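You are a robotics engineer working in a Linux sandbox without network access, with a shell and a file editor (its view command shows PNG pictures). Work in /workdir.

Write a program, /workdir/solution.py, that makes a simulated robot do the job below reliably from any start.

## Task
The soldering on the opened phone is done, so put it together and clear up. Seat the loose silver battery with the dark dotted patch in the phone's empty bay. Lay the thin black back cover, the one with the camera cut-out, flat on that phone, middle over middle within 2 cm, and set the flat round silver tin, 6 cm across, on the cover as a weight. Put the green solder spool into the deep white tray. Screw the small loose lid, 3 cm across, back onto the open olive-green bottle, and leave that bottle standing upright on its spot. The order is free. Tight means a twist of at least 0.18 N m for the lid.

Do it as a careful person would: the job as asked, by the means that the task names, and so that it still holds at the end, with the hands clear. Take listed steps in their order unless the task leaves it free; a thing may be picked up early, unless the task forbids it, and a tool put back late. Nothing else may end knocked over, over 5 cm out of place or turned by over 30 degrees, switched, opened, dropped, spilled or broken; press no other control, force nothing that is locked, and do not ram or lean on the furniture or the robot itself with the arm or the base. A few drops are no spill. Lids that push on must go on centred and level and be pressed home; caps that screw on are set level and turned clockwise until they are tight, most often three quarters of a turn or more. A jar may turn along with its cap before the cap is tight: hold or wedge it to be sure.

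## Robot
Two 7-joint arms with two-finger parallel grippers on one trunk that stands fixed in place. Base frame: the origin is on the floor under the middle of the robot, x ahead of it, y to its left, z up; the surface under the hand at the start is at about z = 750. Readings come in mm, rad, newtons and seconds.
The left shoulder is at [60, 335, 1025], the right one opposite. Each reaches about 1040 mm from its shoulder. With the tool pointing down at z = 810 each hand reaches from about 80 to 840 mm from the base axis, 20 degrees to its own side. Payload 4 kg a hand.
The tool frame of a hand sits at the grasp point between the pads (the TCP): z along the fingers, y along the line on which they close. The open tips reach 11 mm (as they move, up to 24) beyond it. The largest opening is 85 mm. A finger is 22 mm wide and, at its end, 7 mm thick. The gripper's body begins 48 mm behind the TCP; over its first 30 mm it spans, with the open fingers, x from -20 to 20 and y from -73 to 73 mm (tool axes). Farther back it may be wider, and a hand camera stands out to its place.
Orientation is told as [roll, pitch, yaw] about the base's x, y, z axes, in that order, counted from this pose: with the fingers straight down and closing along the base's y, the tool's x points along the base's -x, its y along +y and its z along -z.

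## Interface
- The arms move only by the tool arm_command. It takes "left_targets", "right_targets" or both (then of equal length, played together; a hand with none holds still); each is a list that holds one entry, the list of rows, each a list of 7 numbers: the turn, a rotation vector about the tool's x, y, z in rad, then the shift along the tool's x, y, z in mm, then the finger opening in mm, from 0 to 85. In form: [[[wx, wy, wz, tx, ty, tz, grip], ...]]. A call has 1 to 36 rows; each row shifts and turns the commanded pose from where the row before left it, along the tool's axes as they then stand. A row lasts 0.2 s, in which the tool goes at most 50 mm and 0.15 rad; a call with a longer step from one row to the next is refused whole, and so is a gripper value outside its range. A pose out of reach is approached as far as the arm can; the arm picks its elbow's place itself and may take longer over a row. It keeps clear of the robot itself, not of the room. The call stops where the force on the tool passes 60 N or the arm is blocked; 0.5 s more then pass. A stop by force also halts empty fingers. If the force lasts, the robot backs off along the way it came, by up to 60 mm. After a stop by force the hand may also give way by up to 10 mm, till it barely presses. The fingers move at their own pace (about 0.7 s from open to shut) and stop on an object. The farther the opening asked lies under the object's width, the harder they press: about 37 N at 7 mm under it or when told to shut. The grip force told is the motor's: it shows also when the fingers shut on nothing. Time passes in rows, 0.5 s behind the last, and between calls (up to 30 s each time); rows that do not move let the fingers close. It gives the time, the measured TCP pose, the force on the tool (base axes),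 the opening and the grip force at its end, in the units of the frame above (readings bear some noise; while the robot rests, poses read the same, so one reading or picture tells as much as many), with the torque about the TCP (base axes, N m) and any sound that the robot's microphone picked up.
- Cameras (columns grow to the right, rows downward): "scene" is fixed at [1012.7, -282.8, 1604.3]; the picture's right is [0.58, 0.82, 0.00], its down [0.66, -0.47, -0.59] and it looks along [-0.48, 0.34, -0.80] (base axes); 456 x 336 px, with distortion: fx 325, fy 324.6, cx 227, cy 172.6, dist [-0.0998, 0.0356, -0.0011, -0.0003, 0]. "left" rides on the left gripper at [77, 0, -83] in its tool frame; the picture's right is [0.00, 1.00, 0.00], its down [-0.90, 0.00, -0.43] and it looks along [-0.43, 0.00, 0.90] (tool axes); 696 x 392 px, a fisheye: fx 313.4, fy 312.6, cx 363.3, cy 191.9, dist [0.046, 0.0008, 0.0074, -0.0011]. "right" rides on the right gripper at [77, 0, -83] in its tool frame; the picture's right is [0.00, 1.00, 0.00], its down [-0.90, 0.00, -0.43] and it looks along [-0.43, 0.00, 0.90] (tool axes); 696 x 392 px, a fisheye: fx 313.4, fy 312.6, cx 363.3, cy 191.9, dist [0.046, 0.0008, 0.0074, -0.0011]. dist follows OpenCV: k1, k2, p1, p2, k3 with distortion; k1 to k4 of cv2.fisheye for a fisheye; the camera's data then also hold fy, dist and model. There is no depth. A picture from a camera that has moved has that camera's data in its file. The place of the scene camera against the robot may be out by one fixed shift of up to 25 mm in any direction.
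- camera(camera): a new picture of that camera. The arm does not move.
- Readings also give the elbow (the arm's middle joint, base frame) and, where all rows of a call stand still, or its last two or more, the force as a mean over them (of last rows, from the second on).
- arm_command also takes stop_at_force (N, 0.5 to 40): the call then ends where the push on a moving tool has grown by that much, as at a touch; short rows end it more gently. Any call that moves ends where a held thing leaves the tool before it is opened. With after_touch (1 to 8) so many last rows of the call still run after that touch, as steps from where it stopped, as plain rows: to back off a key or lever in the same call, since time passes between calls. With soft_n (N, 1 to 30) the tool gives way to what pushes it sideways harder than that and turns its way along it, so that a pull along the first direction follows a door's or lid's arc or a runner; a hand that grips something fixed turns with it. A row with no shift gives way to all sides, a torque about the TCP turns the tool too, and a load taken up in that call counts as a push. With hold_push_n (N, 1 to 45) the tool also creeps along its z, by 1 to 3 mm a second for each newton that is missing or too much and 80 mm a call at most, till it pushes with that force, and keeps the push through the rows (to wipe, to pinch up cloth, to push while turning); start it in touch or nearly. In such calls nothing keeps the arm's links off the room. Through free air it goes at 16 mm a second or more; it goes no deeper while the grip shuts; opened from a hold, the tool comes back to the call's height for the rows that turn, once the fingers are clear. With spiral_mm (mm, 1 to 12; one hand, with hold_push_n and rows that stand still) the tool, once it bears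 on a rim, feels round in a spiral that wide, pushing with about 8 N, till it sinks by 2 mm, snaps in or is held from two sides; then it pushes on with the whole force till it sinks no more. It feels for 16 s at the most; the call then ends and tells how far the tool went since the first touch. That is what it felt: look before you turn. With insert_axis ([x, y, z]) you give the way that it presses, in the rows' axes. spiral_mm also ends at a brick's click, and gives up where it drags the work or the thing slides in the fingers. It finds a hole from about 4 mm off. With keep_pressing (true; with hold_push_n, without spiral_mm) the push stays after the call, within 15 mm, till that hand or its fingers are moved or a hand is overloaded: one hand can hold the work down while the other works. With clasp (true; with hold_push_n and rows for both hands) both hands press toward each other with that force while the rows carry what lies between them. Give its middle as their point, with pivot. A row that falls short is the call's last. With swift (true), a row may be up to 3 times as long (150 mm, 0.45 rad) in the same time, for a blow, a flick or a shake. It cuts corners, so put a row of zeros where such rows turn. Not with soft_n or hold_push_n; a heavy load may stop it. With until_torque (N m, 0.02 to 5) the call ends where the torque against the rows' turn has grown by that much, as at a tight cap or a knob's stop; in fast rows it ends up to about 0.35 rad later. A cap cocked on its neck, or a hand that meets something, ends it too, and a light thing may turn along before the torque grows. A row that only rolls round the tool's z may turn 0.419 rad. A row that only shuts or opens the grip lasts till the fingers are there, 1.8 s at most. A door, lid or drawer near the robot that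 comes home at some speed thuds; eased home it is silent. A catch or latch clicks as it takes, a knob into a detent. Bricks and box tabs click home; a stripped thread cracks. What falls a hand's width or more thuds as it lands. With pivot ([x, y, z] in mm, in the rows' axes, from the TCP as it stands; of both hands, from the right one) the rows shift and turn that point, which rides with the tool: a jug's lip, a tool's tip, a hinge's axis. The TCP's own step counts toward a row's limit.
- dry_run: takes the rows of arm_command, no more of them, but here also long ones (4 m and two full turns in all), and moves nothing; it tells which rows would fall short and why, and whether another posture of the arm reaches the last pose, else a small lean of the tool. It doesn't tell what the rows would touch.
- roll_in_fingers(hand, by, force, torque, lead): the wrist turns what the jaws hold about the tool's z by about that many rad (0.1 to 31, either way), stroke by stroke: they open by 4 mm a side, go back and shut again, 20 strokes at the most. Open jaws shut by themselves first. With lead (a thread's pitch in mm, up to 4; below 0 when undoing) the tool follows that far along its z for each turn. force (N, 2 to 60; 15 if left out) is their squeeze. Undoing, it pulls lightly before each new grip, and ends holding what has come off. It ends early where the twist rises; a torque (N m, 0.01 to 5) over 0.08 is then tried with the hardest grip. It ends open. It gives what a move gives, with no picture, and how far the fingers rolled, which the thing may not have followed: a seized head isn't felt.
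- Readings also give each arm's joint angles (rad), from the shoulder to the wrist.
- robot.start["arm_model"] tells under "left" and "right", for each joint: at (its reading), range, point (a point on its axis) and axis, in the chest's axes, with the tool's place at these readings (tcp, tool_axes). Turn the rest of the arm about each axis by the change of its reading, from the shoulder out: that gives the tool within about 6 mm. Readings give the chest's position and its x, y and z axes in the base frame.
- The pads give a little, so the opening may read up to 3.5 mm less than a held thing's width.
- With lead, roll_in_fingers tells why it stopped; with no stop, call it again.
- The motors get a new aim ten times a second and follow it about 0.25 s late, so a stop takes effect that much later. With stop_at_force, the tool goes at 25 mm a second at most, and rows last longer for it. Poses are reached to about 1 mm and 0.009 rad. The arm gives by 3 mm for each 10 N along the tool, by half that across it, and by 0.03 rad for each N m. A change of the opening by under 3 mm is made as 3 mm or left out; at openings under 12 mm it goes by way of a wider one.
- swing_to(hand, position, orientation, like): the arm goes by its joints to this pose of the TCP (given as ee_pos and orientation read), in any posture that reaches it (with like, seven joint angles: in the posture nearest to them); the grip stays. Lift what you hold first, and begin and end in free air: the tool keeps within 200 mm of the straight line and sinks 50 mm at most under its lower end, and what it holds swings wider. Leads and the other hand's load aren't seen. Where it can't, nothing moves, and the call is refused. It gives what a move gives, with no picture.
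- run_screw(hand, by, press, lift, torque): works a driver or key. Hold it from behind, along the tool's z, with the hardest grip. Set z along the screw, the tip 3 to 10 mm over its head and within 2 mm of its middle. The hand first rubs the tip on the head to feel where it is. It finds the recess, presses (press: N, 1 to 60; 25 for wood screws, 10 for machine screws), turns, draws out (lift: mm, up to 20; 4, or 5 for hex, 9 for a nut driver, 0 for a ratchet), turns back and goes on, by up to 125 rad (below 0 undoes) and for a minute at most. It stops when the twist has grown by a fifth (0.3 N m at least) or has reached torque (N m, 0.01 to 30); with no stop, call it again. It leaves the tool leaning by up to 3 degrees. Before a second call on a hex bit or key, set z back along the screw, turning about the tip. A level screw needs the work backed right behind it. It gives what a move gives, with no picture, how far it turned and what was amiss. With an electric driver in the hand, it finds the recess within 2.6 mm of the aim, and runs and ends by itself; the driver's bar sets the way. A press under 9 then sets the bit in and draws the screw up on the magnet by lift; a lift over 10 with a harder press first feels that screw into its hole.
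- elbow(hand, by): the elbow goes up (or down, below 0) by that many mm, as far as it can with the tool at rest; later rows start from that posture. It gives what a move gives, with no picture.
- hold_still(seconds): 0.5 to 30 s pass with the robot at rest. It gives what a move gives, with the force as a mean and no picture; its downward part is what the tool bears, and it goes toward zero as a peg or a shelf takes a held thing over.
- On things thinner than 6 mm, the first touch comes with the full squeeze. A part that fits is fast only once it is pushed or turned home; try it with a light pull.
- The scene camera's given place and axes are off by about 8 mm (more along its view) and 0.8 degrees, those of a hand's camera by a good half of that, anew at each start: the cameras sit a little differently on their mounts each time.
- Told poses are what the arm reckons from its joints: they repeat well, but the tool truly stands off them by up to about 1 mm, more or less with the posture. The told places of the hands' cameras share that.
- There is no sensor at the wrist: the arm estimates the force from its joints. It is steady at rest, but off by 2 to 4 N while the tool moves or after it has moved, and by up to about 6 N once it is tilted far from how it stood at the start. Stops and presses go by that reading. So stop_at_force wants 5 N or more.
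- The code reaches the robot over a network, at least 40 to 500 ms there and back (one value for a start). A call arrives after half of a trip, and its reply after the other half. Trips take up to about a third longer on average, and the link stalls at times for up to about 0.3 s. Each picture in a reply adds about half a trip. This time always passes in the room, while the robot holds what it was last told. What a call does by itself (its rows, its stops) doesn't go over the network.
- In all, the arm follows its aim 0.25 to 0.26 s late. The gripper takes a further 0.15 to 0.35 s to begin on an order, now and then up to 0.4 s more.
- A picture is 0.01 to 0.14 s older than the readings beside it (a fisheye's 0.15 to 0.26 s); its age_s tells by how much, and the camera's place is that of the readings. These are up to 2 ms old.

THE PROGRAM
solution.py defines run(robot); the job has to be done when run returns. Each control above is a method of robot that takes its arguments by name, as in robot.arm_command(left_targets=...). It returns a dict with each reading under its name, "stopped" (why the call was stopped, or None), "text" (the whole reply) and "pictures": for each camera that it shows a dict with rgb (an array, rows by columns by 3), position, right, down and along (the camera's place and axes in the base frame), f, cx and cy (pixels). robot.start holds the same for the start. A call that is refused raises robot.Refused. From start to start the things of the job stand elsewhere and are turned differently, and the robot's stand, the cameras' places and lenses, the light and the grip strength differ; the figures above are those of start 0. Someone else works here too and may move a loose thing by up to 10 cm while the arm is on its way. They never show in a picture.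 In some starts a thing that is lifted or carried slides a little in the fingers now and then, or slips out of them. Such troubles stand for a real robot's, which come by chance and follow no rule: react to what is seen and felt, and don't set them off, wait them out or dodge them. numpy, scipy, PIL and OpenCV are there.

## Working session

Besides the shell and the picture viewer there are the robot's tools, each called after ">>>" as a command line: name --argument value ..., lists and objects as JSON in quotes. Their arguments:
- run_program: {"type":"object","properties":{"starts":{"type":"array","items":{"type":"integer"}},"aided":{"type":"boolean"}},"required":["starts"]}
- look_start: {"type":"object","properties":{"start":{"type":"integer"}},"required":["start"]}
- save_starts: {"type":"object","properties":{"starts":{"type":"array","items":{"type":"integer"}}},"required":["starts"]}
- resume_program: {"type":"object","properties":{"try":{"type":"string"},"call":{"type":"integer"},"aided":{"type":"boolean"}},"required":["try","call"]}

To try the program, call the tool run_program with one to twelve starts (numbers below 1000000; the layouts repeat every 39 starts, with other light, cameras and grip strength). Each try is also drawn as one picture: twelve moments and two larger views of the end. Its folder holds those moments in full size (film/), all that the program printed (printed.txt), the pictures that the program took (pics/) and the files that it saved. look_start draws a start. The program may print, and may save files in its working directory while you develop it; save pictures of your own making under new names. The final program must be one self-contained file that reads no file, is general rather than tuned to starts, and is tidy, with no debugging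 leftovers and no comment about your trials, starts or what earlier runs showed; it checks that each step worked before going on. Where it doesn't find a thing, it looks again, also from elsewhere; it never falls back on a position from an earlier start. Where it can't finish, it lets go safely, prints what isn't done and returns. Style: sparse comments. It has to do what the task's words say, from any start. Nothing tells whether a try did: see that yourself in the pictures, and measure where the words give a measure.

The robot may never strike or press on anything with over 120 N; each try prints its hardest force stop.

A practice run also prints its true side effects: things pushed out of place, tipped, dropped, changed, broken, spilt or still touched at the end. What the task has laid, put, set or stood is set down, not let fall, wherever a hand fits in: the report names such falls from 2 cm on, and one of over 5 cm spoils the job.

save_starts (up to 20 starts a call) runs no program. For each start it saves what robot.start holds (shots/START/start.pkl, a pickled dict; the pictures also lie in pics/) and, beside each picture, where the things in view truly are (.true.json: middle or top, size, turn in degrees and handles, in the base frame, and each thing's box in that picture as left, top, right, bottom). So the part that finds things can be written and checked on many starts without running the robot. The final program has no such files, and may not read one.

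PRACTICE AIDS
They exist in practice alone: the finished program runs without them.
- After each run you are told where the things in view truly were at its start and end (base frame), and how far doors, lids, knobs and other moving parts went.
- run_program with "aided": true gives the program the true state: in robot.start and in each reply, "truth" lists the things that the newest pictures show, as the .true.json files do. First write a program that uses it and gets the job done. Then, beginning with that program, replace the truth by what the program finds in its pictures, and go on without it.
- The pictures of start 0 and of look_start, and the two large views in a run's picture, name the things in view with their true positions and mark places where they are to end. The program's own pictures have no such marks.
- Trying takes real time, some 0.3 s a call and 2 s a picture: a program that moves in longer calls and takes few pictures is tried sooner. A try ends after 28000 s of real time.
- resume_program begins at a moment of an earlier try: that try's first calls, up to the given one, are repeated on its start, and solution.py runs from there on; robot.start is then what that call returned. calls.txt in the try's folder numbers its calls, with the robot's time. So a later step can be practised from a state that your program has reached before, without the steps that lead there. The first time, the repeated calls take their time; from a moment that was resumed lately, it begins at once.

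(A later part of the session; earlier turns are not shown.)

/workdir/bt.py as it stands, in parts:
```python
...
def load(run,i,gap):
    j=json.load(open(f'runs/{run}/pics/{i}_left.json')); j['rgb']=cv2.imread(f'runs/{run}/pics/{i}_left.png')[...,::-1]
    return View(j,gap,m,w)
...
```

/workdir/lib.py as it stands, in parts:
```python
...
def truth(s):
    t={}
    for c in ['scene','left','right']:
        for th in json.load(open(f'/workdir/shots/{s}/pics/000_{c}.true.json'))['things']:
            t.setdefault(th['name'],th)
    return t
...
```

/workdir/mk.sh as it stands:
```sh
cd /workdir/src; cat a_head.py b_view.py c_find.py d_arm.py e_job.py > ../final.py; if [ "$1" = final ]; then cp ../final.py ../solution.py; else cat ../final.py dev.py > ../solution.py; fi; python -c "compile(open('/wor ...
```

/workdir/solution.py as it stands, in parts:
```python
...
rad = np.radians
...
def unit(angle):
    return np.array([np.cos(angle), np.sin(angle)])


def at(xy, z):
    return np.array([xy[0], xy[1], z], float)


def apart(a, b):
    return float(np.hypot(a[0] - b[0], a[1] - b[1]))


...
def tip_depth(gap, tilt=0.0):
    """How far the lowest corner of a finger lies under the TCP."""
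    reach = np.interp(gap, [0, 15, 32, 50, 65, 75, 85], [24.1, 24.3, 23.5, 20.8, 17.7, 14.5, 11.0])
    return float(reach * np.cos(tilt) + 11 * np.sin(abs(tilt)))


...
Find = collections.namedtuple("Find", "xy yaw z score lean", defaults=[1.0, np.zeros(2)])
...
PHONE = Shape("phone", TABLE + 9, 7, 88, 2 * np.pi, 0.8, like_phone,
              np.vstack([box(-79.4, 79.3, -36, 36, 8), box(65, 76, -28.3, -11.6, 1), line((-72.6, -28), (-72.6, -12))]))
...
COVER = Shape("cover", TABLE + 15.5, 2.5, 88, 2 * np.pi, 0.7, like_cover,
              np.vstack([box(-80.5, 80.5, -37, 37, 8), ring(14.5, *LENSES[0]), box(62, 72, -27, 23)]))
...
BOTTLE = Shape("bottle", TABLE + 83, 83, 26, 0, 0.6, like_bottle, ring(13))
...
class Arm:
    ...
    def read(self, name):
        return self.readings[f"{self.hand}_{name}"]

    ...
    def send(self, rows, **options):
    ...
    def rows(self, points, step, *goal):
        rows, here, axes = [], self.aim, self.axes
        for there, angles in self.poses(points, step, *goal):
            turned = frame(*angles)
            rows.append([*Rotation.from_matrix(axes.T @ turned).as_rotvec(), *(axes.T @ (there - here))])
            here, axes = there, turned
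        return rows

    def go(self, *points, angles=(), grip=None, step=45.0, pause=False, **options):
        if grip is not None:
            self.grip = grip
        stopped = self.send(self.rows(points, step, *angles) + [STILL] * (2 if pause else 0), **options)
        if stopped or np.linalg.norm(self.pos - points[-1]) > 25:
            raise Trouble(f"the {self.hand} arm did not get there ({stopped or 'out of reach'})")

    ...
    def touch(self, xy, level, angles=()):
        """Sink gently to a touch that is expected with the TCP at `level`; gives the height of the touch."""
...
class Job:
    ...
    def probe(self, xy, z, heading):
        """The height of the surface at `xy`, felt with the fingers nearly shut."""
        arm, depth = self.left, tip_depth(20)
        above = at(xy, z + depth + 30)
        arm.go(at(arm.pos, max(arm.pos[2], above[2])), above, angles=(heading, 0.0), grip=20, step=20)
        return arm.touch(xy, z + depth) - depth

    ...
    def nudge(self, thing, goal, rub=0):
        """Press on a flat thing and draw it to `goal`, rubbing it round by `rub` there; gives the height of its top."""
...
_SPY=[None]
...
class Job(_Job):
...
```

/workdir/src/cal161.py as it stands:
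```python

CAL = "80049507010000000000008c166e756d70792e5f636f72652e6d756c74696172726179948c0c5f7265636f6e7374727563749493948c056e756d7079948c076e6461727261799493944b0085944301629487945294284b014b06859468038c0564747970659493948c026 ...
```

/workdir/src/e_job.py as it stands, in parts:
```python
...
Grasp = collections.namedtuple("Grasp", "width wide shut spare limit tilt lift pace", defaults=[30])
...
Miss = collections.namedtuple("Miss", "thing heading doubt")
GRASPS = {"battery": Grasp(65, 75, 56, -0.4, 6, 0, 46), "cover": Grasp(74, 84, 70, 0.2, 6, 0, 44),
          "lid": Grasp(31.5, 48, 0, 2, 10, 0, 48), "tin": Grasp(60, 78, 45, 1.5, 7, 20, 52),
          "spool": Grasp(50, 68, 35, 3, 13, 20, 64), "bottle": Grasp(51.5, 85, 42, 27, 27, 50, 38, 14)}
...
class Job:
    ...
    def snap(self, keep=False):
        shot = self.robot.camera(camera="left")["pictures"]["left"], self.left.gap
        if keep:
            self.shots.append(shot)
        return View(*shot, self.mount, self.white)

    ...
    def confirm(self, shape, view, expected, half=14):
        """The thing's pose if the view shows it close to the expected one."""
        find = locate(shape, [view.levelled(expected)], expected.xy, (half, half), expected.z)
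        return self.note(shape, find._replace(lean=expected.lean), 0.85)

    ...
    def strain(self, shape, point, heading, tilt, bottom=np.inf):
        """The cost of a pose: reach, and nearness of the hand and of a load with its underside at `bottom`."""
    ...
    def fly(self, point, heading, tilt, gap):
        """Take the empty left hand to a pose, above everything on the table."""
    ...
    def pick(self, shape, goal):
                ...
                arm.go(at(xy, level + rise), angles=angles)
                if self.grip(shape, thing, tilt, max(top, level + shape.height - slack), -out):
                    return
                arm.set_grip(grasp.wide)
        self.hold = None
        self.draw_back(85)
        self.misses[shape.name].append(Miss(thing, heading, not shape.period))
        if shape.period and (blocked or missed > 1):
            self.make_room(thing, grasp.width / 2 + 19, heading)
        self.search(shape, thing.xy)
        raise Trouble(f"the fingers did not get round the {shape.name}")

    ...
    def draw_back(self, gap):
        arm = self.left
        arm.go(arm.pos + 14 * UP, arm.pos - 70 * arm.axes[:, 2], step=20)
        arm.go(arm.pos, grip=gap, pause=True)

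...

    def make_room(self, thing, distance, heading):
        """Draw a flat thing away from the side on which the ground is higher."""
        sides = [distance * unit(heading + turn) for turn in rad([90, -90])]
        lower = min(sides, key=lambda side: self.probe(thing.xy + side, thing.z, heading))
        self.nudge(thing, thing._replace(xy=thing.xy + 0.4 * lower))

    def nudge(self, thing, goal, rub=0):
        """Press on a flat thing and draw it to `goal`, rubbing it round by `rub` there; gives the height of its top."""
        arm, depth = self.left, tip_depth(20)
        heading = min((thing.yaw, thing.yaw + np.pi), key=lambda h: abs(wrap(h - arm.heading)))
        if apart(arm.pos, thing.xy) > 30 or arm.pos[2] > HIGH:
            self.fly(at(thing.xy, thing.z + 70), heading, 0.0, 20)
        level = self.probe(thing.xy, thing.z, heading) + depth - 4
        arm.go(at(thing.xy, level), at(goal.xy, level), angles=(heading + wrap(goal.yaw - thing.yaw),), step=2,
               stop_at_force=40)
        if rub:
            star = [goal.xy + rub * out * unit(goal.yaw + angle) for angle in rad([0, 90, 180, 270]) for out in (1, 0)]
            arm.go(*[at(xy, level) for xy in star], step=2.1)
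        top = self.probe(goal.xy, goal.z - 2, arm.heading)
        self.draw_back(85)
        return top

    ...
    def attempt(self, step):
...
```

```bash
cd /workdir && cat > src/exp2.py <<'E'


def show(arm, tag):
    b = _SPY[0].truth.get('phone battery', {})
    print(tag, arm.pos, 'F', arm.read('wrist_force'), 'g', arm.gap, b.get('centre'), b.get('yaw'), b.get('tilt'))


def bat():
    b = _SPY[0].truth['phone battery']
    return Find(np.array(b['centre'][:2]), rad(b['yaw']), 756.0)


def _real_run(robot):
    job = Job(robot)
    job.mount, job.white = _pk.loads(bytes.fromhex(CAL))
    arm = job.left
    for side in (1, -1):
        print('probe', side, job.probe(bat().xy + [0, side * 51.5], 756, 0.0))
    job.nudge(bat(), bat()._replace(xy=bat().xy + [0, 20])); show(arm, 'nudge')
    for press, gap, heading, tilt in ((1.5, 20, 0, 0), (8, 20, 0, 0), (4, 20, 90, 0), (4, 20, 90, -25), (4, 20, 90, 25)):
        xy = bat().xy
        angles = rad(heading), rad(tilt), 0.0
        arm.go(at(xy, 830), angles=angles, grip=gap, step=20)
        arm.go(at(xy, 805), angles=angles, step=20)
        level = arm.touch(xy, 756 + tip_depth(gap, rad(tilt)), angles) - press
        arm.go(at(xy, level), angles=angles, step=2, pause=True); show(arm, ('down', press, heading, tilt))
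        arm.go(at(xy + [0, 10], level), angles=angles, step=2, pause=True); show(arm, 'drawn')
        arm.go(at(arm.pos, 830), angles=angles, step=10); show(arm, 'up')
E
sh mk.sh && cat src/cal161.py src/exp2.py >> solution.py
```

```text
1395 ../final.py
```

>>> resume_program --try "054_start161" --call 59 --aided true

```text
start 161: the program ran to its end; ended at 184 s after 28 calls; force stops 0; side effects: none; picture: runs/056_start161/film.png
truly, at the start (base frame, mm): phone battery middle [548.0, 194.0, 754.0], turned 0.0 degrees; phone battery bay top [374.0, -55.0, 755.0], turned -90.0 degrees; back cover middle [500.0, 53.0, 765.0], turned -85.0 degrees; opened phone middle [374.0, -37.0, 756.0], turned -90.0 degrees; alcohol pad tin middle [832.0, 115.0, 757.0], turned 82.0 degrees; solder spool middle [439.0, 211.0, 765.0], turned 180.0 degrees; white tray top [728.0, -199.0, 753.0], turned 80.0 degrees; flux bottle middle [664.0, 198.0, 791.0], turned 153.0 degrees; lamp head middle [421.0, -280.0, 1115.0], turned to -0.0 degrees (shut 0.0, open 50.0); mouse wheel middle [404.0, 326.0, 777.0], turned to -0.0 degrees (shut 0.0, open 360.0); secondary mouse button middle [405.0, 309.0, 771.0], turned to -0.0 degrees (shut 0.0, open 2.0); primary mouse button middle [406.0, 343.0, 771.0], turned to -0.0 degrees (shut 0.0, open 2.0); computer mouse middle [376.0, 326.0, 771.0], turned -91.0 degrees; crumpled tissue middle [504.0, -122.0, 763.0]; job sheet middle [464.0, 340.0, 752.0], its own corners [[405.0, 405.0, 750.0], [385.0, 302.0, 752.0], [522.0, 274.0, 752.0], [543.0, 377.0, 752.0]], 100% lying open; opening pick middle [451.0, -104.0, 753.0], turned -123.0 degrees
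truly, at the end (base frame, mm): phone battery middle [548.0, 194.0, 754.0], turned 0.0 degrees; phone battery bay top [374.0, -55.0, 755.0], turned -90.0 degrees; back cover middle [500.0, 53.0, 765.0], turned -85.0 degrees; opened phone middle [374.0, -37.0, 756.0], turned -90.0 degrees; alcohol pad tin middle [832.0, 115.0, 757.0], turned 82.0 degrees; solder spool middle [726.0, -200.0, 767.0], turned 114.0 degrees; white tray top [728.0, -199.0, 753.0], turned 80.0 degrees; flux bottle middle [664.0, 198.0, 791.0], turned 153.0 degrees; mouse pad middle [456.0, 266.0, 751.0], turned -90.0 degrees; board holder middle [565.0, 74.0, 764.0], turned -90.0 degrees; desolder wick reel middle [593.0, 50.0, 766.0], turned -80.0 degrees; job sheet middle [464.0, 340.0, 752.0], its own corners [[405.0, 405.0, 750.0], [385.0, 302.0, 752.0], [522.0, 275.0, 752.0], [543.0, 377.0, 752.0]], 100% lying open; holder jaw middle [565.0, 33.0, 767.0], slid to -0.0 (shut 0.0, open 35.0); phone case middle [462.0, 56.0, 758.0], turned -85.0 degrees; secondary mouse button middle [406.0, 309.0, 771.0], turned to -0.0 degrees (shut 0.0, open 2.0); sim card holder middle [448.0, 65.0, 755.0], turned -85.0 degrees
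truly, parts that move: lamp head turns from 0 (shut) to 50 (open) degrees: -0 at the start, -0 to -0 on the way, -0 at the end; mouse wheel turns from 0 (shut) to 360 (open) degrees: -0 at the start, -0 to -0 on the way, -0 at the end; secondary mouse button turns from 0 (shut) to 2 (open) degrees: -0 at the start, -0 to -0 on the way, -0 at the end; primary mouse button turns from 0 (shut) to 2 (open) degrees: -0 at the start, -0 to -0 on the way, -0 at the end; holder jaw slides from 0 (shut) to 35 (open) mm: -0 at the start, -0 to -0 on the way, -0 at the end
probe 1 752.235294117647
probe -1 762.335294117647
nudge [548.7 214.8 851.9] F [0.3, 0.8, -0.4] g 85.1 [548.0, 194.0, 754.0] 0.0 0
('down', 1.5, 0, 0) [548.3 193.6 780.4] F [-1.6, -2.4, 3.2] g 20.0 [548.0, 194.0, 754.0] 0.0 0
drawn [548.8 203.5 780.2] F [-1.4, -2.6, 2.2] g 20.0 [548.0, 194.0, 754.0] 0.0 0
up [548.7 204.  830.1] F [-1.0, -1.7, -1.0] g 20.0 [548.0, 194.0, 754.0] 0.0 0
('down', 8, 0, 0) [547.9 194.2 780.3] F [-5.3, 1.4, 15.8] g 20.3 [548.0, 194.0, 754.0] 0.0 0
drawn [548.4 196.4 780. ] F [-9.8, -5.2, 28.2] g 22.3 [548.0, 194.0, 754.0] 0.0 0
Traceback (most recent call last):
  File "solution.py", line 1441, in run
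    try: _real_run(rb)
         ~~~~~~~~~^^^^
  File "solution.py", line 1475, in _real_run
    arm.go(at(arm.pos, 830), angles=angles, step=10); show(arm, 'up')
    ~~~~~~^^^^^^^^^^^^^^^^^^^^^^^^^^^^^^^^^^^^^^^^^^
  File "solution.py", line 555, in go
    raise Trouble(f"the {self.hand} arm did not get there ({stopped or 'out of reach'})")
<run_path>.Trouble: the left arm did not get there (stopped in row 4 (left hand): the held thing left the tool; the commanded pose is now the measured one)
t 184.1
```

```bash
cd /workdir && python - <<'E'
p='src/e_job.py'; s=open(p).read()
s=s.replace('"battery": Grasp(65, 75, 56,','"battery": Grasp(65, 72, 56,')
s=s.replace('self.make_room(thing, grasp.width / 2 + 19, heading)','self.make_room(shape, thing, heading)')
old=s[s.index('    def make_room('):s.index('    def nudge(')]
new='''    def make_room(self, shape, thing, heading):
        """Get a flat thing away from the side on which the ground is higher: draw it, or push it if it clings."""
        sides, distance = unit(heading + rad([90, -90])).T, GRASPS[shape.name].width / 2 + 19
        lower = min(sides, key=lambda side: self.probe(thing.xy + distance * side, thing.z, heading))
        top = self.nudge(thing, thing._replace(xy=thing.xy + 21 * lower))
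        seen = self.confirm(shape, self.snap(), thing, 30)
        if seen and apart(seen.xy, thing.xy) < 6:
            self.push_round(shape, seen._replace(z=top), lower, heading)

    def push_round(self, shape, thing, side, heading):
        """Push at an end of a flat thing with a turn of the hand, so that it swings out to one side."""
        arm, reach, depth = self.left, shape.edges[:, 0].max() + 17, tip_depth(20)
        for way in (heading, heading + np.pi):
            start = thing.xy - reach * unit(way) - 8 * side
            end, turn = start + 16 * unit(way) + 8 * side, 18 / reach * side @ unit(way + np.pi / 2)
            if self.strain(shape, at(start, thing.z + depth), heading, 0.0) > 100:
                continue
            ground = self.probe(start, thing.z - shape.height, heading)
            if abs(thing.z - shape.height - ground) < 1.5:
                level = ground + depth + 1
                arm.go(at(start, level))
                arm.send(arm.rows([at(end, level)], 2, heading + turn), stop_at_force=12)
                arm.go(at(start, level))
                break
        self.draw_back(85)

'''
s=s.replace(old,new); open(p,'w').write(s)
E
cat > src/exp2.py <<'E'


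def show(arm, tag):
    b = _SPY[0].truth.get('phone battery', {})
    print(tag, arm.pos, 'F', arm.read('wrist_force'), 'g', arm.gap, b.get('centre'), b.get('yaw'), b.get('tilt'))


def bat():
    b = _SPY[0].truth['phone battery']
    return Find(np.array(b['centre'][:2]), rad(b['yaw']), 756.0)


def _real_run(robot):
    job = Job(robot)
    job.mount, job.white = _pk.loads(bytes.fromhex(CAL))
    arm = job.left
    xy = bat().xy + [0, 58]
    level = job.probe(xy, 752, 0.0) + tip_depth(20) + 1
    arm.go(at(xy, level)); arm.go(at(xy - [0, SHIFT + 8.5], level), step=2, pause=True); show(arm, 'staged')
    arm.go(at(xy, level), step=5); job.draw_back(85); show(arm, 'staged')
    job.known.update(bottle=Find(np.array([664., 198]), 0, BOTTLE.top), phone=Find(np.array([372.6, -37]), rad(-90), PHONE.top), battery=bat(),
                     cover=Find(np.array([500., 53]), rad(-85), COVER.top))
    job.shots = [None] * 9
    job.attempt(job.seat_battery); show(arm, 'end')
E
sh mk.sh && cat src/cal161.py src/exp2.py >> solution.py && echo "SHIFT = 12" >> solution.py
```

```text
1415 ../final.py
```

>>> resume_program --try "054_start161" --call 59 --aided true

```text
start 161: the program ran to its end; ended at 670 s after 307 calls; force stops 0; side effects: none; picture: runs/057_start161/film.png
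truly, at the start (base frame, mm): phone battery middle [548.0, 194.0, 754.0], turned 0.0 degrees; phone battery bay top [374.0, -55.0, 755.0], turned -90.0 degrees; back cover middle [500.0, 53.0, 765.0], turned -85.0 degrees; opened phone middle [374.0, -37.0, 756.0], turned -90.0 degrees; alcohol pad tin middle [832.0, 115.0, 757.0], turned 82.0 degrees; solder spool middle [439.0, 211.0, 765.0], turned 180.0 degrees; white tray top [728.0, -199.0, 753.0], turned 80.0 degrees; flux bottle middle [664.0, 198.0, 791.0], turned 153.0 degrees; lamp head middle [421.0, -280.0, 1115.0], turned to -0.0 degrees (shut 0.0, open 50.0); mouse wheel middle [404.0, 326.0, 777.0], turned to -0.0 degrees (shut 0.0, open 360.0); secondary mouse button middle [405.0, 309.0, 771.0], turned to -0.0 degrees (shut 0.0, open 2.0); primary mouse button middle [406.0, 343.0, 771.0], turned to -0.0 degrees (shut 0.0, open 2.0); computer mouse middle [376.0, 326.0, 771.0], turned -91.0 degrees; crumpled tissue middle [504.0, -122.0, 763.0]; job sheet middle [464.0, 340.0, 752.0], its own corners [[405.0, 405.0, 750.0], [385.0, 302.0, 752.0], [522.0, 274.0, 752.0], [543.0, 377.0, 752.0]], 100% lying open; opening pick middle [451.0, -104.0, 753.0], turned -123.0 degrees
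truly, at the end (base frame, mm): phone battery middle [373.0, -55.0, 757.0], turned -90.0 degrees; phone battery bay top [374.0, -56.0, 755.0], turned -90.0 degrees; back cover middle [500.0, 53.0, 765.0], turned -85.0 degrees; opened phone middle [374.0, -37.0, 756.0], turned -90.0 degrees; alcohol pad tin middle [832.0, 115.0, 757.0], turned 82.0 degrees; solder spool middle [726.0, -200.0, 767.0], turned 114.0 degrees; white tray top [728.0, -199.0, 753.0], turned 80.0 degrees; flux bottle middle [671.0, 200.0, 791.0], turned 150.0 degrees; opening pick middle [451.0, -104.0, 753.0], turned -123.0 degrees; silicone repair mat middle [457.0, -78.0, 753.0], turned -90.0 degrees; tweezers middle [420.0, -178.0, 755.0], turned -130.0 degrees; tweezers leg middle [428.0, -176.0, 755.0], turned to -0.0 degrees (shut 0.0, open 4.0); sim card holder middle [448.0, 64.0, 755.0], turned -85.0 degrees; phone case middle [462.0, 56.0, 758.0], turned -85.0 degrees; crumpled tissue middle [504.0, -124.0, 763.0]; precision screwdriver middle [409.0, -183.0, 762.0], turned 14.0 degrees
truly, parts that move: lamp head turns from 0 (shut) to 50 (open) degrees: -0 at the start, -0 to -0 on the way, -0 at the end; mouse wheel turns from 0 (shut) to 360 (open) degrees: -0 at the start, -0 to -0 on the way, -0 at the end; secondary mouse button turns from 0 (shut) to 2 (open) degrees: -0 at the start, -0 to -0 on the way, -0 at the end; primary mouse button turns from 0 (shut) to 2 (open) degrees: -0 at the start, -0 to -0 on the way, -0 at the end; holder jaw slides from 0 (shut) to 35 (open) mm: -0 at the start, -0 to -0 on the way, -0 at the end; tweezers leg turns from 0 (shut) to 4 (open) degrees: -0 at the start, -0 to -0 on the way, -0 at the end; heating plate switch slides from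 0 (shut) to 8 (open) mm: -0 at the start, -0 to -0 on the way, -0 at the end
staged [548.3 231.3 777. ] F [-1.1, 1.6, -0.3] g 19.6 [548.0, 182.0, 754.0] 0.0 0
staged [548.7 248.6 846.7] F [0.2, -0.3, -1.0] g 85.1 [548.0, 182.0, 754.0] 0.0 0
seat_battery: the fingers did not get round the battery
seat_battery: the fingers did not get round the battery
seat_battery: the fingers did not get round the battery
seat_battery: the fingers did not get round the battery
seat_battery: the fingers did not get round the battery
seat_battery: the fingers did not get round the battery
end [372.6 -55.9 853.4] F [-1.6, -0.2, -0.5] g 84.8 [373.0, -55.0, 757.0] -90.0 0
t 670.0
```

```bash
cd /workdir && python - <<'E'
import pickle,re
L=pickle.load(open('runs/057_start161/log.pkl','rb'))
T={}
for l in open('runs/057_start161/trace.txt'):
    m=re.match(r'(\d+) t',l)
    if m: T[int(m.group(1))]=l.strip()
last={}
for i,(n,k,r) in enumerate(L):
    ch=[]
    for t in r.get('truth',[]):
        if t['name'] in('phone battery','flux bottle','mouse pad','silicone repair mat') and 'centre' in t:
            v=(t['centre'],t['yaw'],t['tilt'])
            if last.get(t['name'])!=v: ch.append((t['name'],v)); last[t['name']]=v
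    l=T.get(i,'')
    if i<275 and (ch or 'push_round' in l or 'set_grip<grip' in l or 'touch<probe<<lambda' in l or 'touch<pick' in l): print(re.sub(r' q  stopped.*',' T',l)[:105],ch or '')
E
```

```text
 [('phone battery', ([548.0, 194.0, 754.0], 0.0, 0)), ('flux bottle', ([664.0, 198.0, 791.0], 153.0, 0)), ('mouse pad', ([456.0, 265.0, 751.0], -90.0, 0))]
4 t140 l go<_real_run [548.3, 231.3, 777.0] F [-1.1, 1.6, -0.3] g 19.6 q [('phone battery', ([548.0, 182.0, 754.0], 0.0, 0))]
9 t149 l go<fly<visit [373.0, -38.4, 894.4] F [0.3, -0.5, -1.4] g 85.1 q [('silicone repair mat', ([457.0, -77.0, 753.0], -90.0, 0))]
17 t162 l touch<pick<lay [547.5, 180.3, 771.6] F [-1.0, 1.6, 2.6] g 72.4 T 
18 t162 l go<touch<pick [547.8, 181.1, 775.7] F [-1.9, -0.8, -0.2] g 72.4 q 
19 t164 l touch<pick<lay [548.0, 180.6, 771.7] F [-0.3, -1.3, -0.3] g 72.4 T 
21 t166 l set_grip<grip<pick [547.1, 181.2, 775.9] F [0.3, 0.0, 2.7] g 56.3 q 
24 t170 l set_grip<grip<pick [547.9, 180.7, 775.7] F [-1.1, 0.5, 10.0] g 56.9 q [('phone battery', ([549.0, 183.0, 754.0], 0.0, 0))]
48 t210 l touch<pick<lay [569.6, 180.1, 783.3] F [-0.1, 0.2, 0.0] g 72.7 T 
49 t211 l go<touch<pick [568.6, 180.8, 787.2] F [0.4, -2.1, -1.0] g 72.7 q 
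50 t212 l touch<pick<lay [569.2, 180.3, 783.5] F [-0.4, -1.3, 0.7] g 72.7 T 
54 t221 l touch<probe<<lambda> [547.1, 233.0, 776.0] F [-1.2, -0.2, 1.3] g 20.0 T 
56 t226 l touch<probe<<lambda> [548.1, 130.4, 786.1] F [-0.9, -0.3, 0.2] g 20.0 T 
58 t228 l touch<probe<<lambda> [547.0, 129.2, 786.3] F [-0.9, 0.6, -0.3] g 20.0 T 
70 t252 l go<probe<push_round [486.4, 173.6, 806.9] F [0.4, -0.3, -0.6] g 20.3 q 
71 t255 l touch<probe<push_round [486.4, 173.5, 776.1] F [-0.7, -1.0, 0.5] g 20.3 T 
72 t256 l go<push_round<make_room [486.1, 174.4, 777.4] F [0.1, -1.7, 0.5] g 20.3 q 
73 t258 l push_round<make_room<pick [502.1, 181.4, 776.9] F [-0.8, -1.7, 0.5] g 20.3 q [('phone battery', ([561.0, 186.0, 754.0], 3.0, 0))]
74 t259 l go<push_round<make_room [486.2, 173.8, 776.8] F [1.1, -0.9, -0.5] g 20.3 q 
75 t261 l go<draw_back<push_round [486.0, 174.6, 846.8] F [-1.1, -1.1, -2.4] g 20.3 q 
76 t263 l go<draw_back<push_round [485.4, 174.5, 846.8] F [-0.6, -2.2, -1.1] g 85.1 q 
97 t298 l touch<pick<lay [558.8, 186.0, 771.0] F [-0.5, 1.1, 1.2] g 71.6 T 
99 t301 l set_grip<grip<pick [561.8, 187.3, 774.3] F [0.8, 5.7, 2.0] g 58.0 q [('phone battery', ([563.0, 182.0, 754.0], 0.0, 0))]
102 t305 l set_grip<grip<pick [558.3, 186.8, 774.1] F [-2.5, 7.4, 8.4] g 58.0 q 
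107 t316 l touch<probe<<lambda> [556.8, 236.4, 776.2] F [-1.3, -0.6, 0.9] g 20.0 T 
109 t320 l touch<probe<<lambda> [563.1, 132.1, 792.6] F [-0.2, -0.1, 0.9] g 20.0 T 
111 t323 l touch<probe<<lambda> [562.6, 132.8, 792.8] F [-1.3, -0.5, 1.1] g 20.0 T 
123 t346 l go<probe<push_round [500.3, 169.3, 805.9] F [1.0, -0.7, -1.8] g 19.6 q 
124 t349 l touch<probe<push_round [500.8, 168.9, 776.1] F [-0.2, 0.3, 1.4] g 19.6 T 
125 t350 l go<push_round<make_room [500.9, 168.7, 777.4] F [-0.6, -1.1, -1.2] g 19.6 q 
126 t352 l push_round<make_room<pick [515.6, 177.5, 777.4] F [-1.2, -1.3, -0.1] g 19.6 q [('phone battery', ([575.0, 185.0, 754.0], 4.0, 0))]
127 t353 l go<push_round<make_room [500.8, 168.9, 777.5] F [0.3, -0.5, -0.8] g 19.6 q 
128 t355 l go<draw_back<push_round [500.5, 168.7, 847.9] F [-0.9, -0.6, -0.5] g 19.6 q 
129 t357 l go<draw_back<push_round [500.4, 168.4, 847.9] F [-0.5, -0.8, -0.3] g 85.1 q 
138 t370 l go<fly<visit [371.0, -36.9, 894.2] F [-0.3, 0.2, -0.8] g 85.1 q [('silicone repair mat', ([457.0, -78.0, 753.0], -90.0, 0))]
150 t393 l touch<pick<lay [551.1, 182.4, 770.9] F [-0.9, -1.1, 1.2] g 72.0 T 
152 t395 l set_grip<grip<pick [552.5, 187.6, 774.3] F [-2.3, 6.0, 4.2] g 57.6 q 
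154 t398 l go<pick<lay [551.5, 180.4, 771.7] F [-2.0, 4.4, 4.5] g 72.7 q [('phone battery', ([576.0, 184.0, 754.0], 4.0, 0))]
155 t400 l set_grip<grip<pick [551.2, 185.9, 773.8] F [-2.6, 12.0, 8.1] g 59.6 q [('phone battery', ([576.0, 184.0, 754.0], 3.0, 0))]
179 t443 l touch<pick<lay [574.0, 183.2, 771.4] F [0.7, -2.1, 0.4] g 72.0 T 
181 t446 l set_grip<grip<pick [576.3, 187.7, 774.9] F [-1.4, 5.2, 3.6] g 56.9 q [('phone battery', ([577.0, 182.0, 754.0], 1.0, 0))]
184 t450 l set_grip<grip<pick [574.5, 184.5, 774.2] F [-2.2, 9.4, 11.2] g 59.6 q [('phone battery', ([578.0, 181.0, 754.0], 0.0, 0))]
189 t460 l touch<probe<<lambda> [571.3, 233.6, 776.2] F [-1.1, -0.6, 0.3] g 20.0 T 
191 t465 l touch<probe<<lambda> [578.2, 131.0, 786.3] F [0.1, 0.8, 0.7] g 19.6 T 
193 t467 l touch<probe<<lambda> [578.0, 130.4, 786.2] F [-1.4, -0.8, 0.4] g 20.0 T 
205 t491 l go<probe<push_round [515.1, 168.7, 806.3] F [0.1, -0.5, -0.3] g 20.3 q 
206 t494 l touch<probe<push_round [515.4, 168.3, 776.0] F [0.2, 0.6, 1.0] g 20.3 T 
207 t495 l go<push_round<make_room [515.4, 168.7, 777.2] F [-1.0, 0.3, -1.3] g 20.3 q 
208 t497 l push_round<make_room<pick [530.8, 177.7, 776.7] F [-1.4, 0.0, -0.4] g 20.3 q [('phone battery', ([590.0, 185.0, 754.0], 5.0, 0))]
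209 t498 l go<push_round<make_room [515.2, 169.1, 777.4] F [1.0, 0.2, 0.4] g 20.3 q 
210 t500 l go<draw_back<push_round [514.4, 169.5, 847.6] F [-1.5, -0.4, -0.2] g 20.3 q 
211 t502 l go<draw_back<push_round [514.5, 169.3, 847.3] F [-1.6, -0.4, -0.1] g 85.1 q 
232 t538 l touch<pick<lay [589.0, 183.5, 773.8] F [0.0, -0.4, 1.5] g 72.4 T 
233 t538 l go<touch<pick [588.5, 184.1, 777.2] F [0.7, -1.0, 0.3] g 72.4 q 
234 t540 l touch<pick<lay [589.0, 185.1, 775.1] F [-0.8, -1.0, 2.2] g 72.4 T 
238 t549 l touch<probe<<lambda> [583.8, 235.0, 776.3] F [-0.6, -0.7, 1.3] g 20.3 T 
240 t554 l touch<probe<<lambda> [593.4, 132.8, 786.3] F [-0.5, -0.9, 1.7] g 20.3 T 
242 t556 l touch<probe<<lambda> [594.2, 132.6, 786.2] F [-0.2, 0.0, 1.1] g 20.3 T 
256 t582 l go<probe<push_round [527.8, 170.5, 805.9] F [-0.7, -1.0, -1.6] g 20.0 q 
257 t585 l touch<probe<push_round [528.0, 170.1, 776.2] F [0.1, -1.5, 1.1] g 20.3 T 
258 t586 l go<push_round<make_room [528.1, 170.2, 777.3] F [-0.2, -1.0, 0.7] g 20.0 q 
259 t588 l push_round<make_room<pick [543.0, 179.1, 776.9] F [-2.1, -2.0, -0.1] g 20.0 q [('phone battery', ([601.0, 190.0, 754.0], 10.0, 0)), ('flux bottle', ([670.0, 200.0, 791.0], 150.0, 0))]
260 t589 l go<push_round<make_room [528.7, 171.1, 777.0] F [-0.5, -0.6, 0.8] g 20.0 q 
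261 t591 l go<draw_back<push_round [529.2, 171.0, 847.5] F [-0.6, -0.6, -1.2] g 20.0 q 
262 t593 l go<draw_back<push_round [528.9, 170.9, 847.8] F [1.0, -1.1, -1.3] g 85.1 q 
```

```bash
cd /workdir && python - <<'E'
p='src/e_job.py'; s=open(p).read()
old=s[s.index('    def make_room('):s.index('    def nudge(')]
new='''    def make_room(self, shape, thing, heading):
        """Get a flat thing away from the side on which the ground is higher; one that clings is hooked."""
        sides, distance = unit(heading + rad([90, -90])).T, GRASPS[shape.name].width / 2 + 19
        lower = min(sides, key=lambda side: self.probe(thing.xy + distance * side, thing.z, heading))
        top = self.nudge(thing, thing._replace(xy=thing.xy + 21 * lower))
        seen = self.confirm(shape, self.snap(), thing, 30)
        if seen and apart(seen.xy, thing.xy) < 6:
            self.hook(shape, seen._replace(z=top), lower)

    def hook(self, shape, thing, side):
        """Reach behind an end of a flat thing with one finger's pad, and draw it aslant toward one side."""
        arm, ground, depth, ways = self.left, thing.z - shape.height, tip_depth(85) + 4.4, []
        for out, heading in itertools.product((unit(thing.yaw), -unit(thing.yaw)), thing.yaw + rad([90, -90])):
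            start = thing.xy + (shape.edges[:, 0].max() - 37) * out - 15 * side
            cost = (self.strain(shape, at(start, ground + depth), heading, 0.0)
                    + self.strain(shape, at(thing.xy - 25 * out, ground + depth), heading, 0.0, ground))
            ways.append((cost, start, 16 * side - 32 * out, (heading, 0.0, 0.09 * out @ unit(heading - np.pi / 2))))
        _, start, stroke, angles = min(ways, key=lambda way: way[0])
        self.fly(at(start, ground + 70), *angles[:2], 85)
        arm.go(at(start, ground + depth + 30), angles=angles, step=20)
        level = arm.touch(start, ground + depth, angles)
        if abs(level - depth - ground) < 2:
            arm.go(at(start, level + 1), angles=angles)
            arm.send(arm.rows([at(start + stroke, level + 1)], 3, *angles), stop_at_force=12)
        self.draw_back(85)

'''
s=s.replace(old,new); open(p,'w').write(s)
E
cat > tb.py <<'E'
import pickle,re,sys
d=sys.argv[1]
L=pickle.load(open(f'runs/{d}/log.pkl','rb'))
T={}
for l in open(f'runs/{d}/trace.txt'):
    m=re.match(r'(\d+) t',l)
    if m: T[int(m.group(1))]=l.strip()
last={}
for i,(n,k,r) in enumerate(L):
    ch=[]
    for t in r.get('truth',[]):
        if t['name'] in('phone battery','flux bottle','mouse pad','back cover','phone case') and 'centre' in t:
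            v=(t['centre'],t['yaw'],t['tilt'])
            if last.get(t['name'])!=v: ch.append((t['name'],v)); last[t['name']]=v
    l=T.get(i,'')
    if (ch or 'hook' in l or 'set_grip<grip' in l or 'touch<pick' in l): print(re.sub(r' q  stopped.*',' T',l)[:105],ch or '')
E
sh mk.sh && cat src/cal161.py src/exp2.py >> solution.py && echo "SHIFT = 12" >> solution.py
```

```text
1415 ../final.py
```

>>> resume_program --try "054_start161" --call 59 --aided true

```text
start 161: the program ran to its end; ended at 612 s after 281 calls; force stops 0; side effects: none; picture: runs/058_start161/film.png
truly, at the start (base frame, mm): phone battery middle [548.0, 194.0, 754.0], turned 0.0 degrees; phone battery bay top [374.0, -55.0, 755.0], turned -90.0 degrees; back cover middle [500.0, 53.0, 765.0], turned -85.0 degrees; opened phone middle [374.0, -37.0, 756.0], turned -90.0 degrees; alcohol pad tin middle [832.0, 115.0, 757.0], turned 82.0 degrees; solder spool middle [439.0, 211.0, 765.0], turned 180.0 degrees; white tray top [728.0, -199.0, 753.0], turned 80.0 degrees; flux bottle middle [664.0, 198.0, 791.0], turned 153.0 degrees; lamp head middle [421.0, -280.0, 1115.0], turned to -0.0 degrees (shut 0.0, open 50.0); mouse wheel middle [404.0, 326.0, 777.0], turned to -0.0 degrees (shut 0.0, open 360.0); secondary mouse button middle [405.0, 309.0, 771.0], turned to -0.0 degrees (shut 0.0, open 2.0); primary mouse button middle [406.0, 343.0, 771.0], turned to -0.0 degrees (shut 0.0, open 2.0); computer mouse middle [376.0, 326.0, 771.0], turned -91.0 degrees; crumpled tissue middle [504.0, -122.0, 763.0]; job sheet middle [464.0, 340.0, 752.0], its own corners [[405.0, 405.0, 750.0], [385.0, 302.0, 752.0], [522.0, 274.0, 752.0], [543.0, 377.0, 752.0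]], 100% lying open; opening pick middle [451.0, -104.0, 753.0], turned -123.0 degrees
truly, at the end (base frame, mm): phone battery middle [373.0, -56.0, 757.0], turned -90.0 degrees; phone battery bay top [374.0, -56.0, 755.0], turned -90.0 degrees; back cover middle [498.0, 47.0, 765.0], turned -86.0 degrees; opened phone middle [374.0, -37.0, 756.0], turned -90.0 degrees; alcohol pad tin middle [832.0, 115.0, 757.0], turned 82.0 degrees; solder spool middle [726.0, -200.0, 767.0], turned 114.0 degrees; white tray top [728.0, -199.0, 753.0], turned 80.0 degrees; flux bottle middle [664.0, 198.0, 791.0], turned 153.0 degrees; opening pick middle [451.0, -104.0, 753.0], turned -123.0 degrees; silicone repair mat middle [457.0, -78.0, 753.0], turned -90.0 degrees; tweezers middle [420.0, -178.0, 755.0], turned -130.0 degrees; tweezers leg middle [428.0, -176.0, 755.0], turned to -0.0 degrees (shut 0.0, open 4.0); sim card holder middle [448.0, 64.0, 755.0], turned -85.0 degrees; phone case middle [461.0, 56.0, 758.0], turned -85.0 degrees; crumpled tissue middle [504.0, -123.0, 763.0]; precision screwdriver middle [409.0, -183.0, 762.0], turned 14.0 degrees
truly, parts that move: lamp head turns from 0 (shut) to 50 (open) degrees: -0 at the start, -0 to -0 on the way, -0 at the end; mouse wheel turns from 0 (shut) to 360 (open) degrees: -0 at the start, -0 to -0 on the way, -0 at the end; secondary mouse button turns from 0 (shut) to 2 (open) degrees: -0 at the start, -0 to -0 on the way, -0 at the end; primary mouse button turns from 0 (shut) to 2 (open) degrees: -0 at the start, -0 to -0 on the way, -0 at the end; holder jaw slides from 0 (shut) to 35 (open) mm: -0 at the start, -0 to -0 on the way, -0 at the end; tweezers leg turns from 0 (shut) to 4 (open) degrees: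 -0 at the start, -0 to -0 on the way, -0 at the end; heating plate switch slides from 0 (shut) to 8 (open) mm: -0 at the start, -0 to -0 on the way, -0 at the end
staged [548.3 231.  776.8] F [-1.2, 1.7, 0.1] g 19.6 [549.0, 182.0, 754.0] 0.0 0
staged [548.8 248.9 847.5] F [0.7, -0.6, 1.2] g 85.1 [549.0, 182.0, 754.0] 0.0 0
seat_battery: the fingers did not get round the battery
seat_battery: the fingers did not get round the battery
seat_battery: the fingers did not get round the battery
seat_battery: the fingers did not get round the battery
seat_battery: the fingers did not get round the battery
seat_battery: the fingers did not get round the battery
end [371.8 -54.8 853.1] F [-2.2, -1.9, -0.6] g 85.1 [373.0, -56.0, 757.0] -90.0 0
t 612.1
```

```bash
cd /workdir && python tb.py 058_start161
```

```text
 [('phone battery', ([548.0, 194.0, 754.0], 0.0, 0)), ('back cover', ([500.0, 53.0, 765.0], -85.0, 0)), ('flux bottle', ([664.0, 198.0, 791.0], 153.0, 0)), ('mouse pad', ([456.0, 265.0, 751.0], -90.0, 0)), ('phone case', ([462.0, 56.0, 758.0], -85.0, 180))]
4 t140 l go<_real_run [548.3, 231.0, 776.8] F [-1.2, 1.7, 0.1] g 19.6 q [('phone battery', ([549.0, 182.0, 754.0], 0.0, 0))]
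17 t161 l touch<pick<lay [547.7, 179.9, 771.7] F [-1.7, 0.7, 1.5] g 72.4 T 
18 t162 l go<touch<pick [547.7, 179.6, 775.0] F [0.0, -0.8, -1.4] g 72.4 q 
19 t164 l touch<pick<lay [547.4, 180.6, 771.8] F [0.1, -0.8, -0.8] g 72.4 T 
21 t166 l set_grip<grip<pick [547.3, 180.7, 776.0] F [0.2, 0.2, 2.3] g 56.3 q 
24 t170 l set_grip<grip<pick [548.2, 179.9, 775.8] F [-2.2, -0.3, 10.8] g 56.0 q 
48 t209 l touch<pick<lay [569.8, 181.0, 783.5] F [-1.5, -0.1, 1.0] g 72.0 T 
49 t210 l go<touch<pick [570.0, 180.8, 786.6] F [-0.5, -0.9, -0.3] g 72.0 q 
50 t211 l touch<pick<lay [570.3, 180.4, 783.7] F [0.0, -1.6, 0.1] g 72.0 T 
70 t249 l go<fly<hook [546.9, 201.4, 895.1] F [-0.6, -0.7, -1.1] g 85.1 q 
71 t253 l go<fly<hook [554.9, 165.6, 895.2] F [-1.5, -2.0, 0.0] g 85.1 q 
72 t254 l go<fly<hook [555.2, 165.9, 822.4] F [0.2, -1.1, 0.9] g 85.1 q 
73 t255 l go<hook<make_room [555.2, 166.2, 797.4] F [-1.3, 0.3, -0.1] g 85.1 q 
74 t259 l touch<hook<make_room [555.7, 165.4, 766.4] F [-1.6, -1.4, 1.1] g 85.7 T 
75 t260 l go<hook<make_room [554.6, 166.1, 767.1] F [0.5, 0.0, 0.6] g 85.1 q 
76 t263 l hook<make_room<pick [522.3, 181.7, 767.5] F [-0.9, 0.9, 0.1] g 85.1 q [('phone battery', ([520.0, 189.0, 754.0], 0.0, 0))]
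77 t264 l go<draw_back<hook [528.1, 181.1, 837.2] F [-1.9, -1.6, -1.3] g 85.1 q [('phone battery', ([519.0, 189.0, 754.0], 0.0, 0))]
78 t266 l go<draw_back<hook [527.8, 180.6, 837.2] F [-0.7, 0.0, -0.8] g 85.1 q 
95 t294 l touch<pick<lay [517.1, 188.4, 770.9] F [-0.6, 0.5, 2.1] g 72.4 T 
96 t294 l go<touch<pick [516.8, 187.9, 774.7] F [0.3, 0.1, -0.7] g 72.4 q 
97 t296 l touch<pick<lay [516.8, 187.7, 771.4] F [0.2, -0.9, 0.4] g 72.4 T 
99 t298 l set_grip<grip<pick [518.8, 188.3, 775.7] F [-0.7, 0.8, 2.4] g 56.9 q 
102 t302 l set_grip<grip<pick [519.5, 186.1, 775.5] F [-1.4, -1.8, 12.0] g 57.2 q [('phone battery', ([519.0, 184.0, 754.0], 0.0, 0))]
126 t343 l touch<pick<lay [539.6, 181.8, 773.7] F [-1.1, 0.8, 0.9] g 72.4 T 
127 t344 l go<touch<pick [539.2, 182.1, 777.4] F [-1.3, 0.1, 1.6] g 72.4 q 
128 t346 l touch<pick<lay [540.7, 182.8, 773.4] F [-0.2, -0.4, 1.5] g 72.4 T 
130 t348 l set_grip<grip<pick [540.6, 180.5, 777.7] F [0.4, -2.1, 3.8] g 56.9 q 
131 t350 l set_grip<pick<lay [540.6, 180.5, 778.0] F [-0.6, -0.3, -0.6] g 72.4 q [('mouse pad', ([456.0, 266.0, 751.0], -90.0, 0))]
133 t352 l set_grip<grip<pick [540.7, 176.0, 776.4] F [-2.0, -7.1, 11.1] g 58.3 q 
157 t395 l touch<pick<lay [517.8, 183.3, 770.2] F [-1.4, 0.1, 1.0] g 72.4 T [('back cover', ([499.0, 52.0, 765.0], -85.0, 0))]
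159 t397 l set_grip<grip<pick [518.6, 186.7, 773.4] F [-2.0, 4.1, 3.4] g 57.2 q [('phone battery', ([519.0, 182.0, 754.0], 0.0, 0)), ('mouse pad', ([456.0, 265.0, 751.0], -90.0, 0))]
160 t399 l set_grip<pick<lay [518.9, 186.2, 773.6] F [-1.2, -0.9, -1.1] g 72.4 q [('back cover', ([499.0, 51.0, 765.0], -85.0, 0))]
161 t400 l go<pick<lay [517.3, 180.6, 769.9] F [-0.5, 1.6, 5.1] g 73.3 q [('back cover', ([499.0, 49.0, 765.0], -86.0, 1))]
162 t402 l set_grip<grip<pick [517.9, 185.2, 773.0] F [-2.4, 9.4, 11.6] g 59.2 q [('phone battery', ([520.0, 182.0, 754.0], 0.0, 0)), ('back cover', ([499.0, 48.0, 765.0], -86.0, 0))]
169 t416 l touch<probe<<lambda> [518.4, 131.6, 789.6] F [-0.4, 0.1, 1.4] g 19.6 T [('back cover', ([499.0, 48.0, 766.0], -86.0, 3))]
170 t417 l go<touch<probe [518.0, 131.2, 793.3] F [-0.4, -1.6, -1.1] g 19.6 q [('back cover', ([499.0, 48.0, 765.0], -86.0, 0))]
171 t419 l touch<probe<<lambda> [518.0, 130.8, 789.4] F [-0.3, 0.3, 0.0] g 19.6 T [('back cover', ([498.0, 48.0, 766.0], -86.0, 3))]
172 t420 l go<fly<nudge [517.2, 131.5, 895.2] F [-0.5, -0.5, -2.0] g 19.6 q [('back cover', ([498.0, 48.0, 765.0], -86.0, 0))]
177 t430 l go<nudge<make_room [518.6, 200.1, 780.1] F [-1.5, -6.5, 7.9] g 20.3 q [('mouse pad', ([456.0, 266.0, 751.0], -90.0, 0))]
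183 t439 l go<fly<hook [517.6, 205.4, 894.8] F [-1.1, -1.2, -0.9] g 85.1 q 
184 t442 l go<fly<hook [526.5, 166.4, 895.4] F [-0.3, -1.4, -0.3] g 85.1 q 
185 t444 l go<fly<hook [526.4, 166.8, 822.5] F [-0.9, -0.8, -0.9] g 85.1 q 
186 t445 l go<hook<make_room [526.3, 165.8, 797.8] F [-2.0, 0.0, -0.8] g 85.1 q 
187 t449 l touch<hook<make_room [526.1, 166.6, 766.5] F [-1.2, 0.7, 0.7] g 85.1 T 
188 t450 l go<hook<make_room [526.7, 165.4, 767.3] F [-1.1, 1.4, 0.6] g 85.1 q 
189 t453 l hook<make_room<pick [493.8, 180.8, 768.1] F [-1.1, -1.5, -1.8] g 85.1 q [('phone battery', ([491.0, 188.0, 754.0], 0.0, 0))]
190 t454 l go<draw_back<hook [500.5, 180.6, 838.6] F [-0.8, -0.8, -0.8] g 85.1 q [('phone battery', ([490.0, 188.0, 754.0], 0.0, 0))]
191 t455 l go<draw_back<hook [501.0, 179.3, 838.9] F [-1.3, 0.2, -0.2] g 85.1 q 
208 t484 l touch<pick<lay [488.8, 185.6, 773.3] F [-1.8, 0.4, -0.1] g 72.4 T [('back cover', ([498.0, 47.0, 765.0], -86.0, 0))]
209 t485 l go<touch<pick [488.1, 185.4, 776.6] F [-0.9, 0.4, 0.3] g 72.4 q 
210 t487 l touch<pick<lay [488.1, 186.6, 772.8] F [-0.3, 0.6, 2.3] g 72.4 T [('phone case', ([461.0, 56.0, 758.0], -85.0, 180))]
224 t514 l go<nudge<make_room [490.5, 203.5, 780.2] F [-1.8, -4.4, 7.3] g 20.9 q [('phone battery', ([491.0, 188.0, 754.0], 0.0, 0))]
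232 t525 l go<fly<hook [488.4, 207.5, 895.6] F [-0.4, -0.2, -1.0] g 85.1 q 
233 t528 l go<fly<hook [497.2, 170.4, 895.2] F [-1.0, -0.2, 0.5] g 85.1 q 
234 t529 l go<fly<hook [497.1, 170.9, 822.1] F [-1.8, 0.0, 0.8] g 85.1 q 
235 t530 l go<hook<make_room [497.4, 170.6, 797.2] F [-1.0, 0.4, -2.4] g 85.1 q 
236 t534 l touch<hook<make_room [497.5, 170.2, 766.4] F [-1.5, -0.5, 1.3] g 85.7 T 
237 t535 l go<hook<make_room [496.6, 171.2, 767.2] F [-0.2, -1.7, 0.3] g 85.1 q 
238 t538 l hook<make_room<pick [463.6, 186.9, 767.7] F [-0.5, -0.7, -0.3] g 85.1 q [('phone battery', ([461.0, 194.0, 754.0], 0.0, 0))]
239 t540 l go<draw_back<hook [469.5, 187.0, 838.1] F [-0.9, -1.1, -0.1] g 85.1 q 
240 t541 l go<draw_back<hook [469.4, 187.1, 838.6] F [-1.3, -1.0, 0.7] g 85.1 q 
257 t570 l touch<pick<lay [458.7, 192.9, 767.5] F [-1.2, -2.5, 1.2] g 72.4 T 
259 t573 l set_grip<grip<pick [458.6, 193.5, 769.8] F [-1.5, -0.5, 1.7] g 64.8 q [('phone battery', ([460.0, 194.0, 754.0], 0.0, 0))]
260 t574 l go<carry<carry_round [457.9, 194.6, 814.4] F [0.8, -0.6, -1.8] g 64.8 q [('phone battery', ([460.0, 195.0, 799.0], 0.0, 0))]
261 t578 l go<carry<carry_round [371.9, 184.3, 814.4] F [-1.4, 0.3, -2.0] g 64.8 q [('phone battery', ([372.0, 182.0, 799.0], -90.0, 0))]
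262 t579 l go<carry<carry_round [370.9, 185.0, 814.3] F [-1.4, -0.1, 0.0] g 64.8 q [('phone battery', ([371.0, 183.0, 799.0], -90.0, 0))]
263 t582 l go<carry<carry_round [371.5, -55.4, 815.3] F [-1.0, -0.5, -2.4] g 64.8 q [('phone battery', ([371.0, -57.0, 799.0], -90.0, 0))]
265 t583 l go<set_down<lay [371.2, -53.5, 808.5] F [0.1, -1.4, -2.3] g 64.8 q [('phone battery', ([371.0, -55.0, 793.0], -89.0, 0))]
266 t586 l touch<set_down<lay [371.1, -53.2, 777.9] F [-1.2, -0.4, 0.9] g 64.8 T [('phone battery', ([371.0, -55.0, 762.0], -89.0, 0))]
267 t588 l set_grip<set_down<lay [371.1, -53.2, 777.9] F [-1.1, -0.5, 0.6] g 72.0 q [('phone battery', ([371.0, -55.0, 759.0], -89.0, 5))]
275 t600 l go<nudge<seat_battery [371.3, -56.4, 786.7] F [-3.6, 0.7, 7.6] g 20.3 q [('phone battery', ([373.0, -56.0, 759.0], -90.0, 5))]
276 t604 l go<nudge<seat_battery [373.0, -56.1, 783.3] F [-1.5, 0.3, -0.4] g 20.0 q [('phone battery', ([373.0, -56.0, 757.0], -90.0, 0))]
```

```bash
cd /workdir && python - <<'E'
p='src/e_job.py'; s=open(p).read()
old=s[s.index('    def hook('):s.index('    def nudge(')]
new='''    def hook(self, shape, thing, side):
        """Work a flat thing toward one side: a finger behind each end in turn draws it aslant."""
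        arm, ground, reach = self.left, thing.z - shape.height, shape.edges[:, 0].max() - 37
        low = ground + tip_depth(85) + 4.4
        heading, way = min(itertools.product(thing.yaw + rad([90, -90]), unit(thing.yaw + rad([0, 180])).T), key=lambda pair:
                           self.strain(shape, at(thing.xy + 25 * pair[1], low), pair[0], 0.0, ground))
        self.fly(at(thing.xy, low + 50), heading, 0.0, 85)
        for start, ahead in ((thing.xy - reach * way - 15 * side, way), (thing.xy + (reach + 30) * way - 8 * side, -way)):
            angles = heading, 0.0, 0.09 * ahead @ unit(heading + np.pi / 2)
            arm.go(at(arm.pos, low + 30), at(start, low + 30), angles=angles, step=20)
            level = arm.touch(start, low, angles) + 1
            if abs(level - low) > 3:
                break
            arm.go(at(start, level), angles=angles)
            arm.send(arm.rows([at(start + 32 * ahead + 16 * side, level)], 3, *angles), stop_at_force=12)
        self.draw_back(85)

'''
s=s.replace(old,new); open(p,'w').write(s)
E
sh mk.sh && cat src/cal161.py src/exp2.py >> solution.py && echo "SHIFT = 12" >> solution.py
```

```text
1415 ../final.py
```

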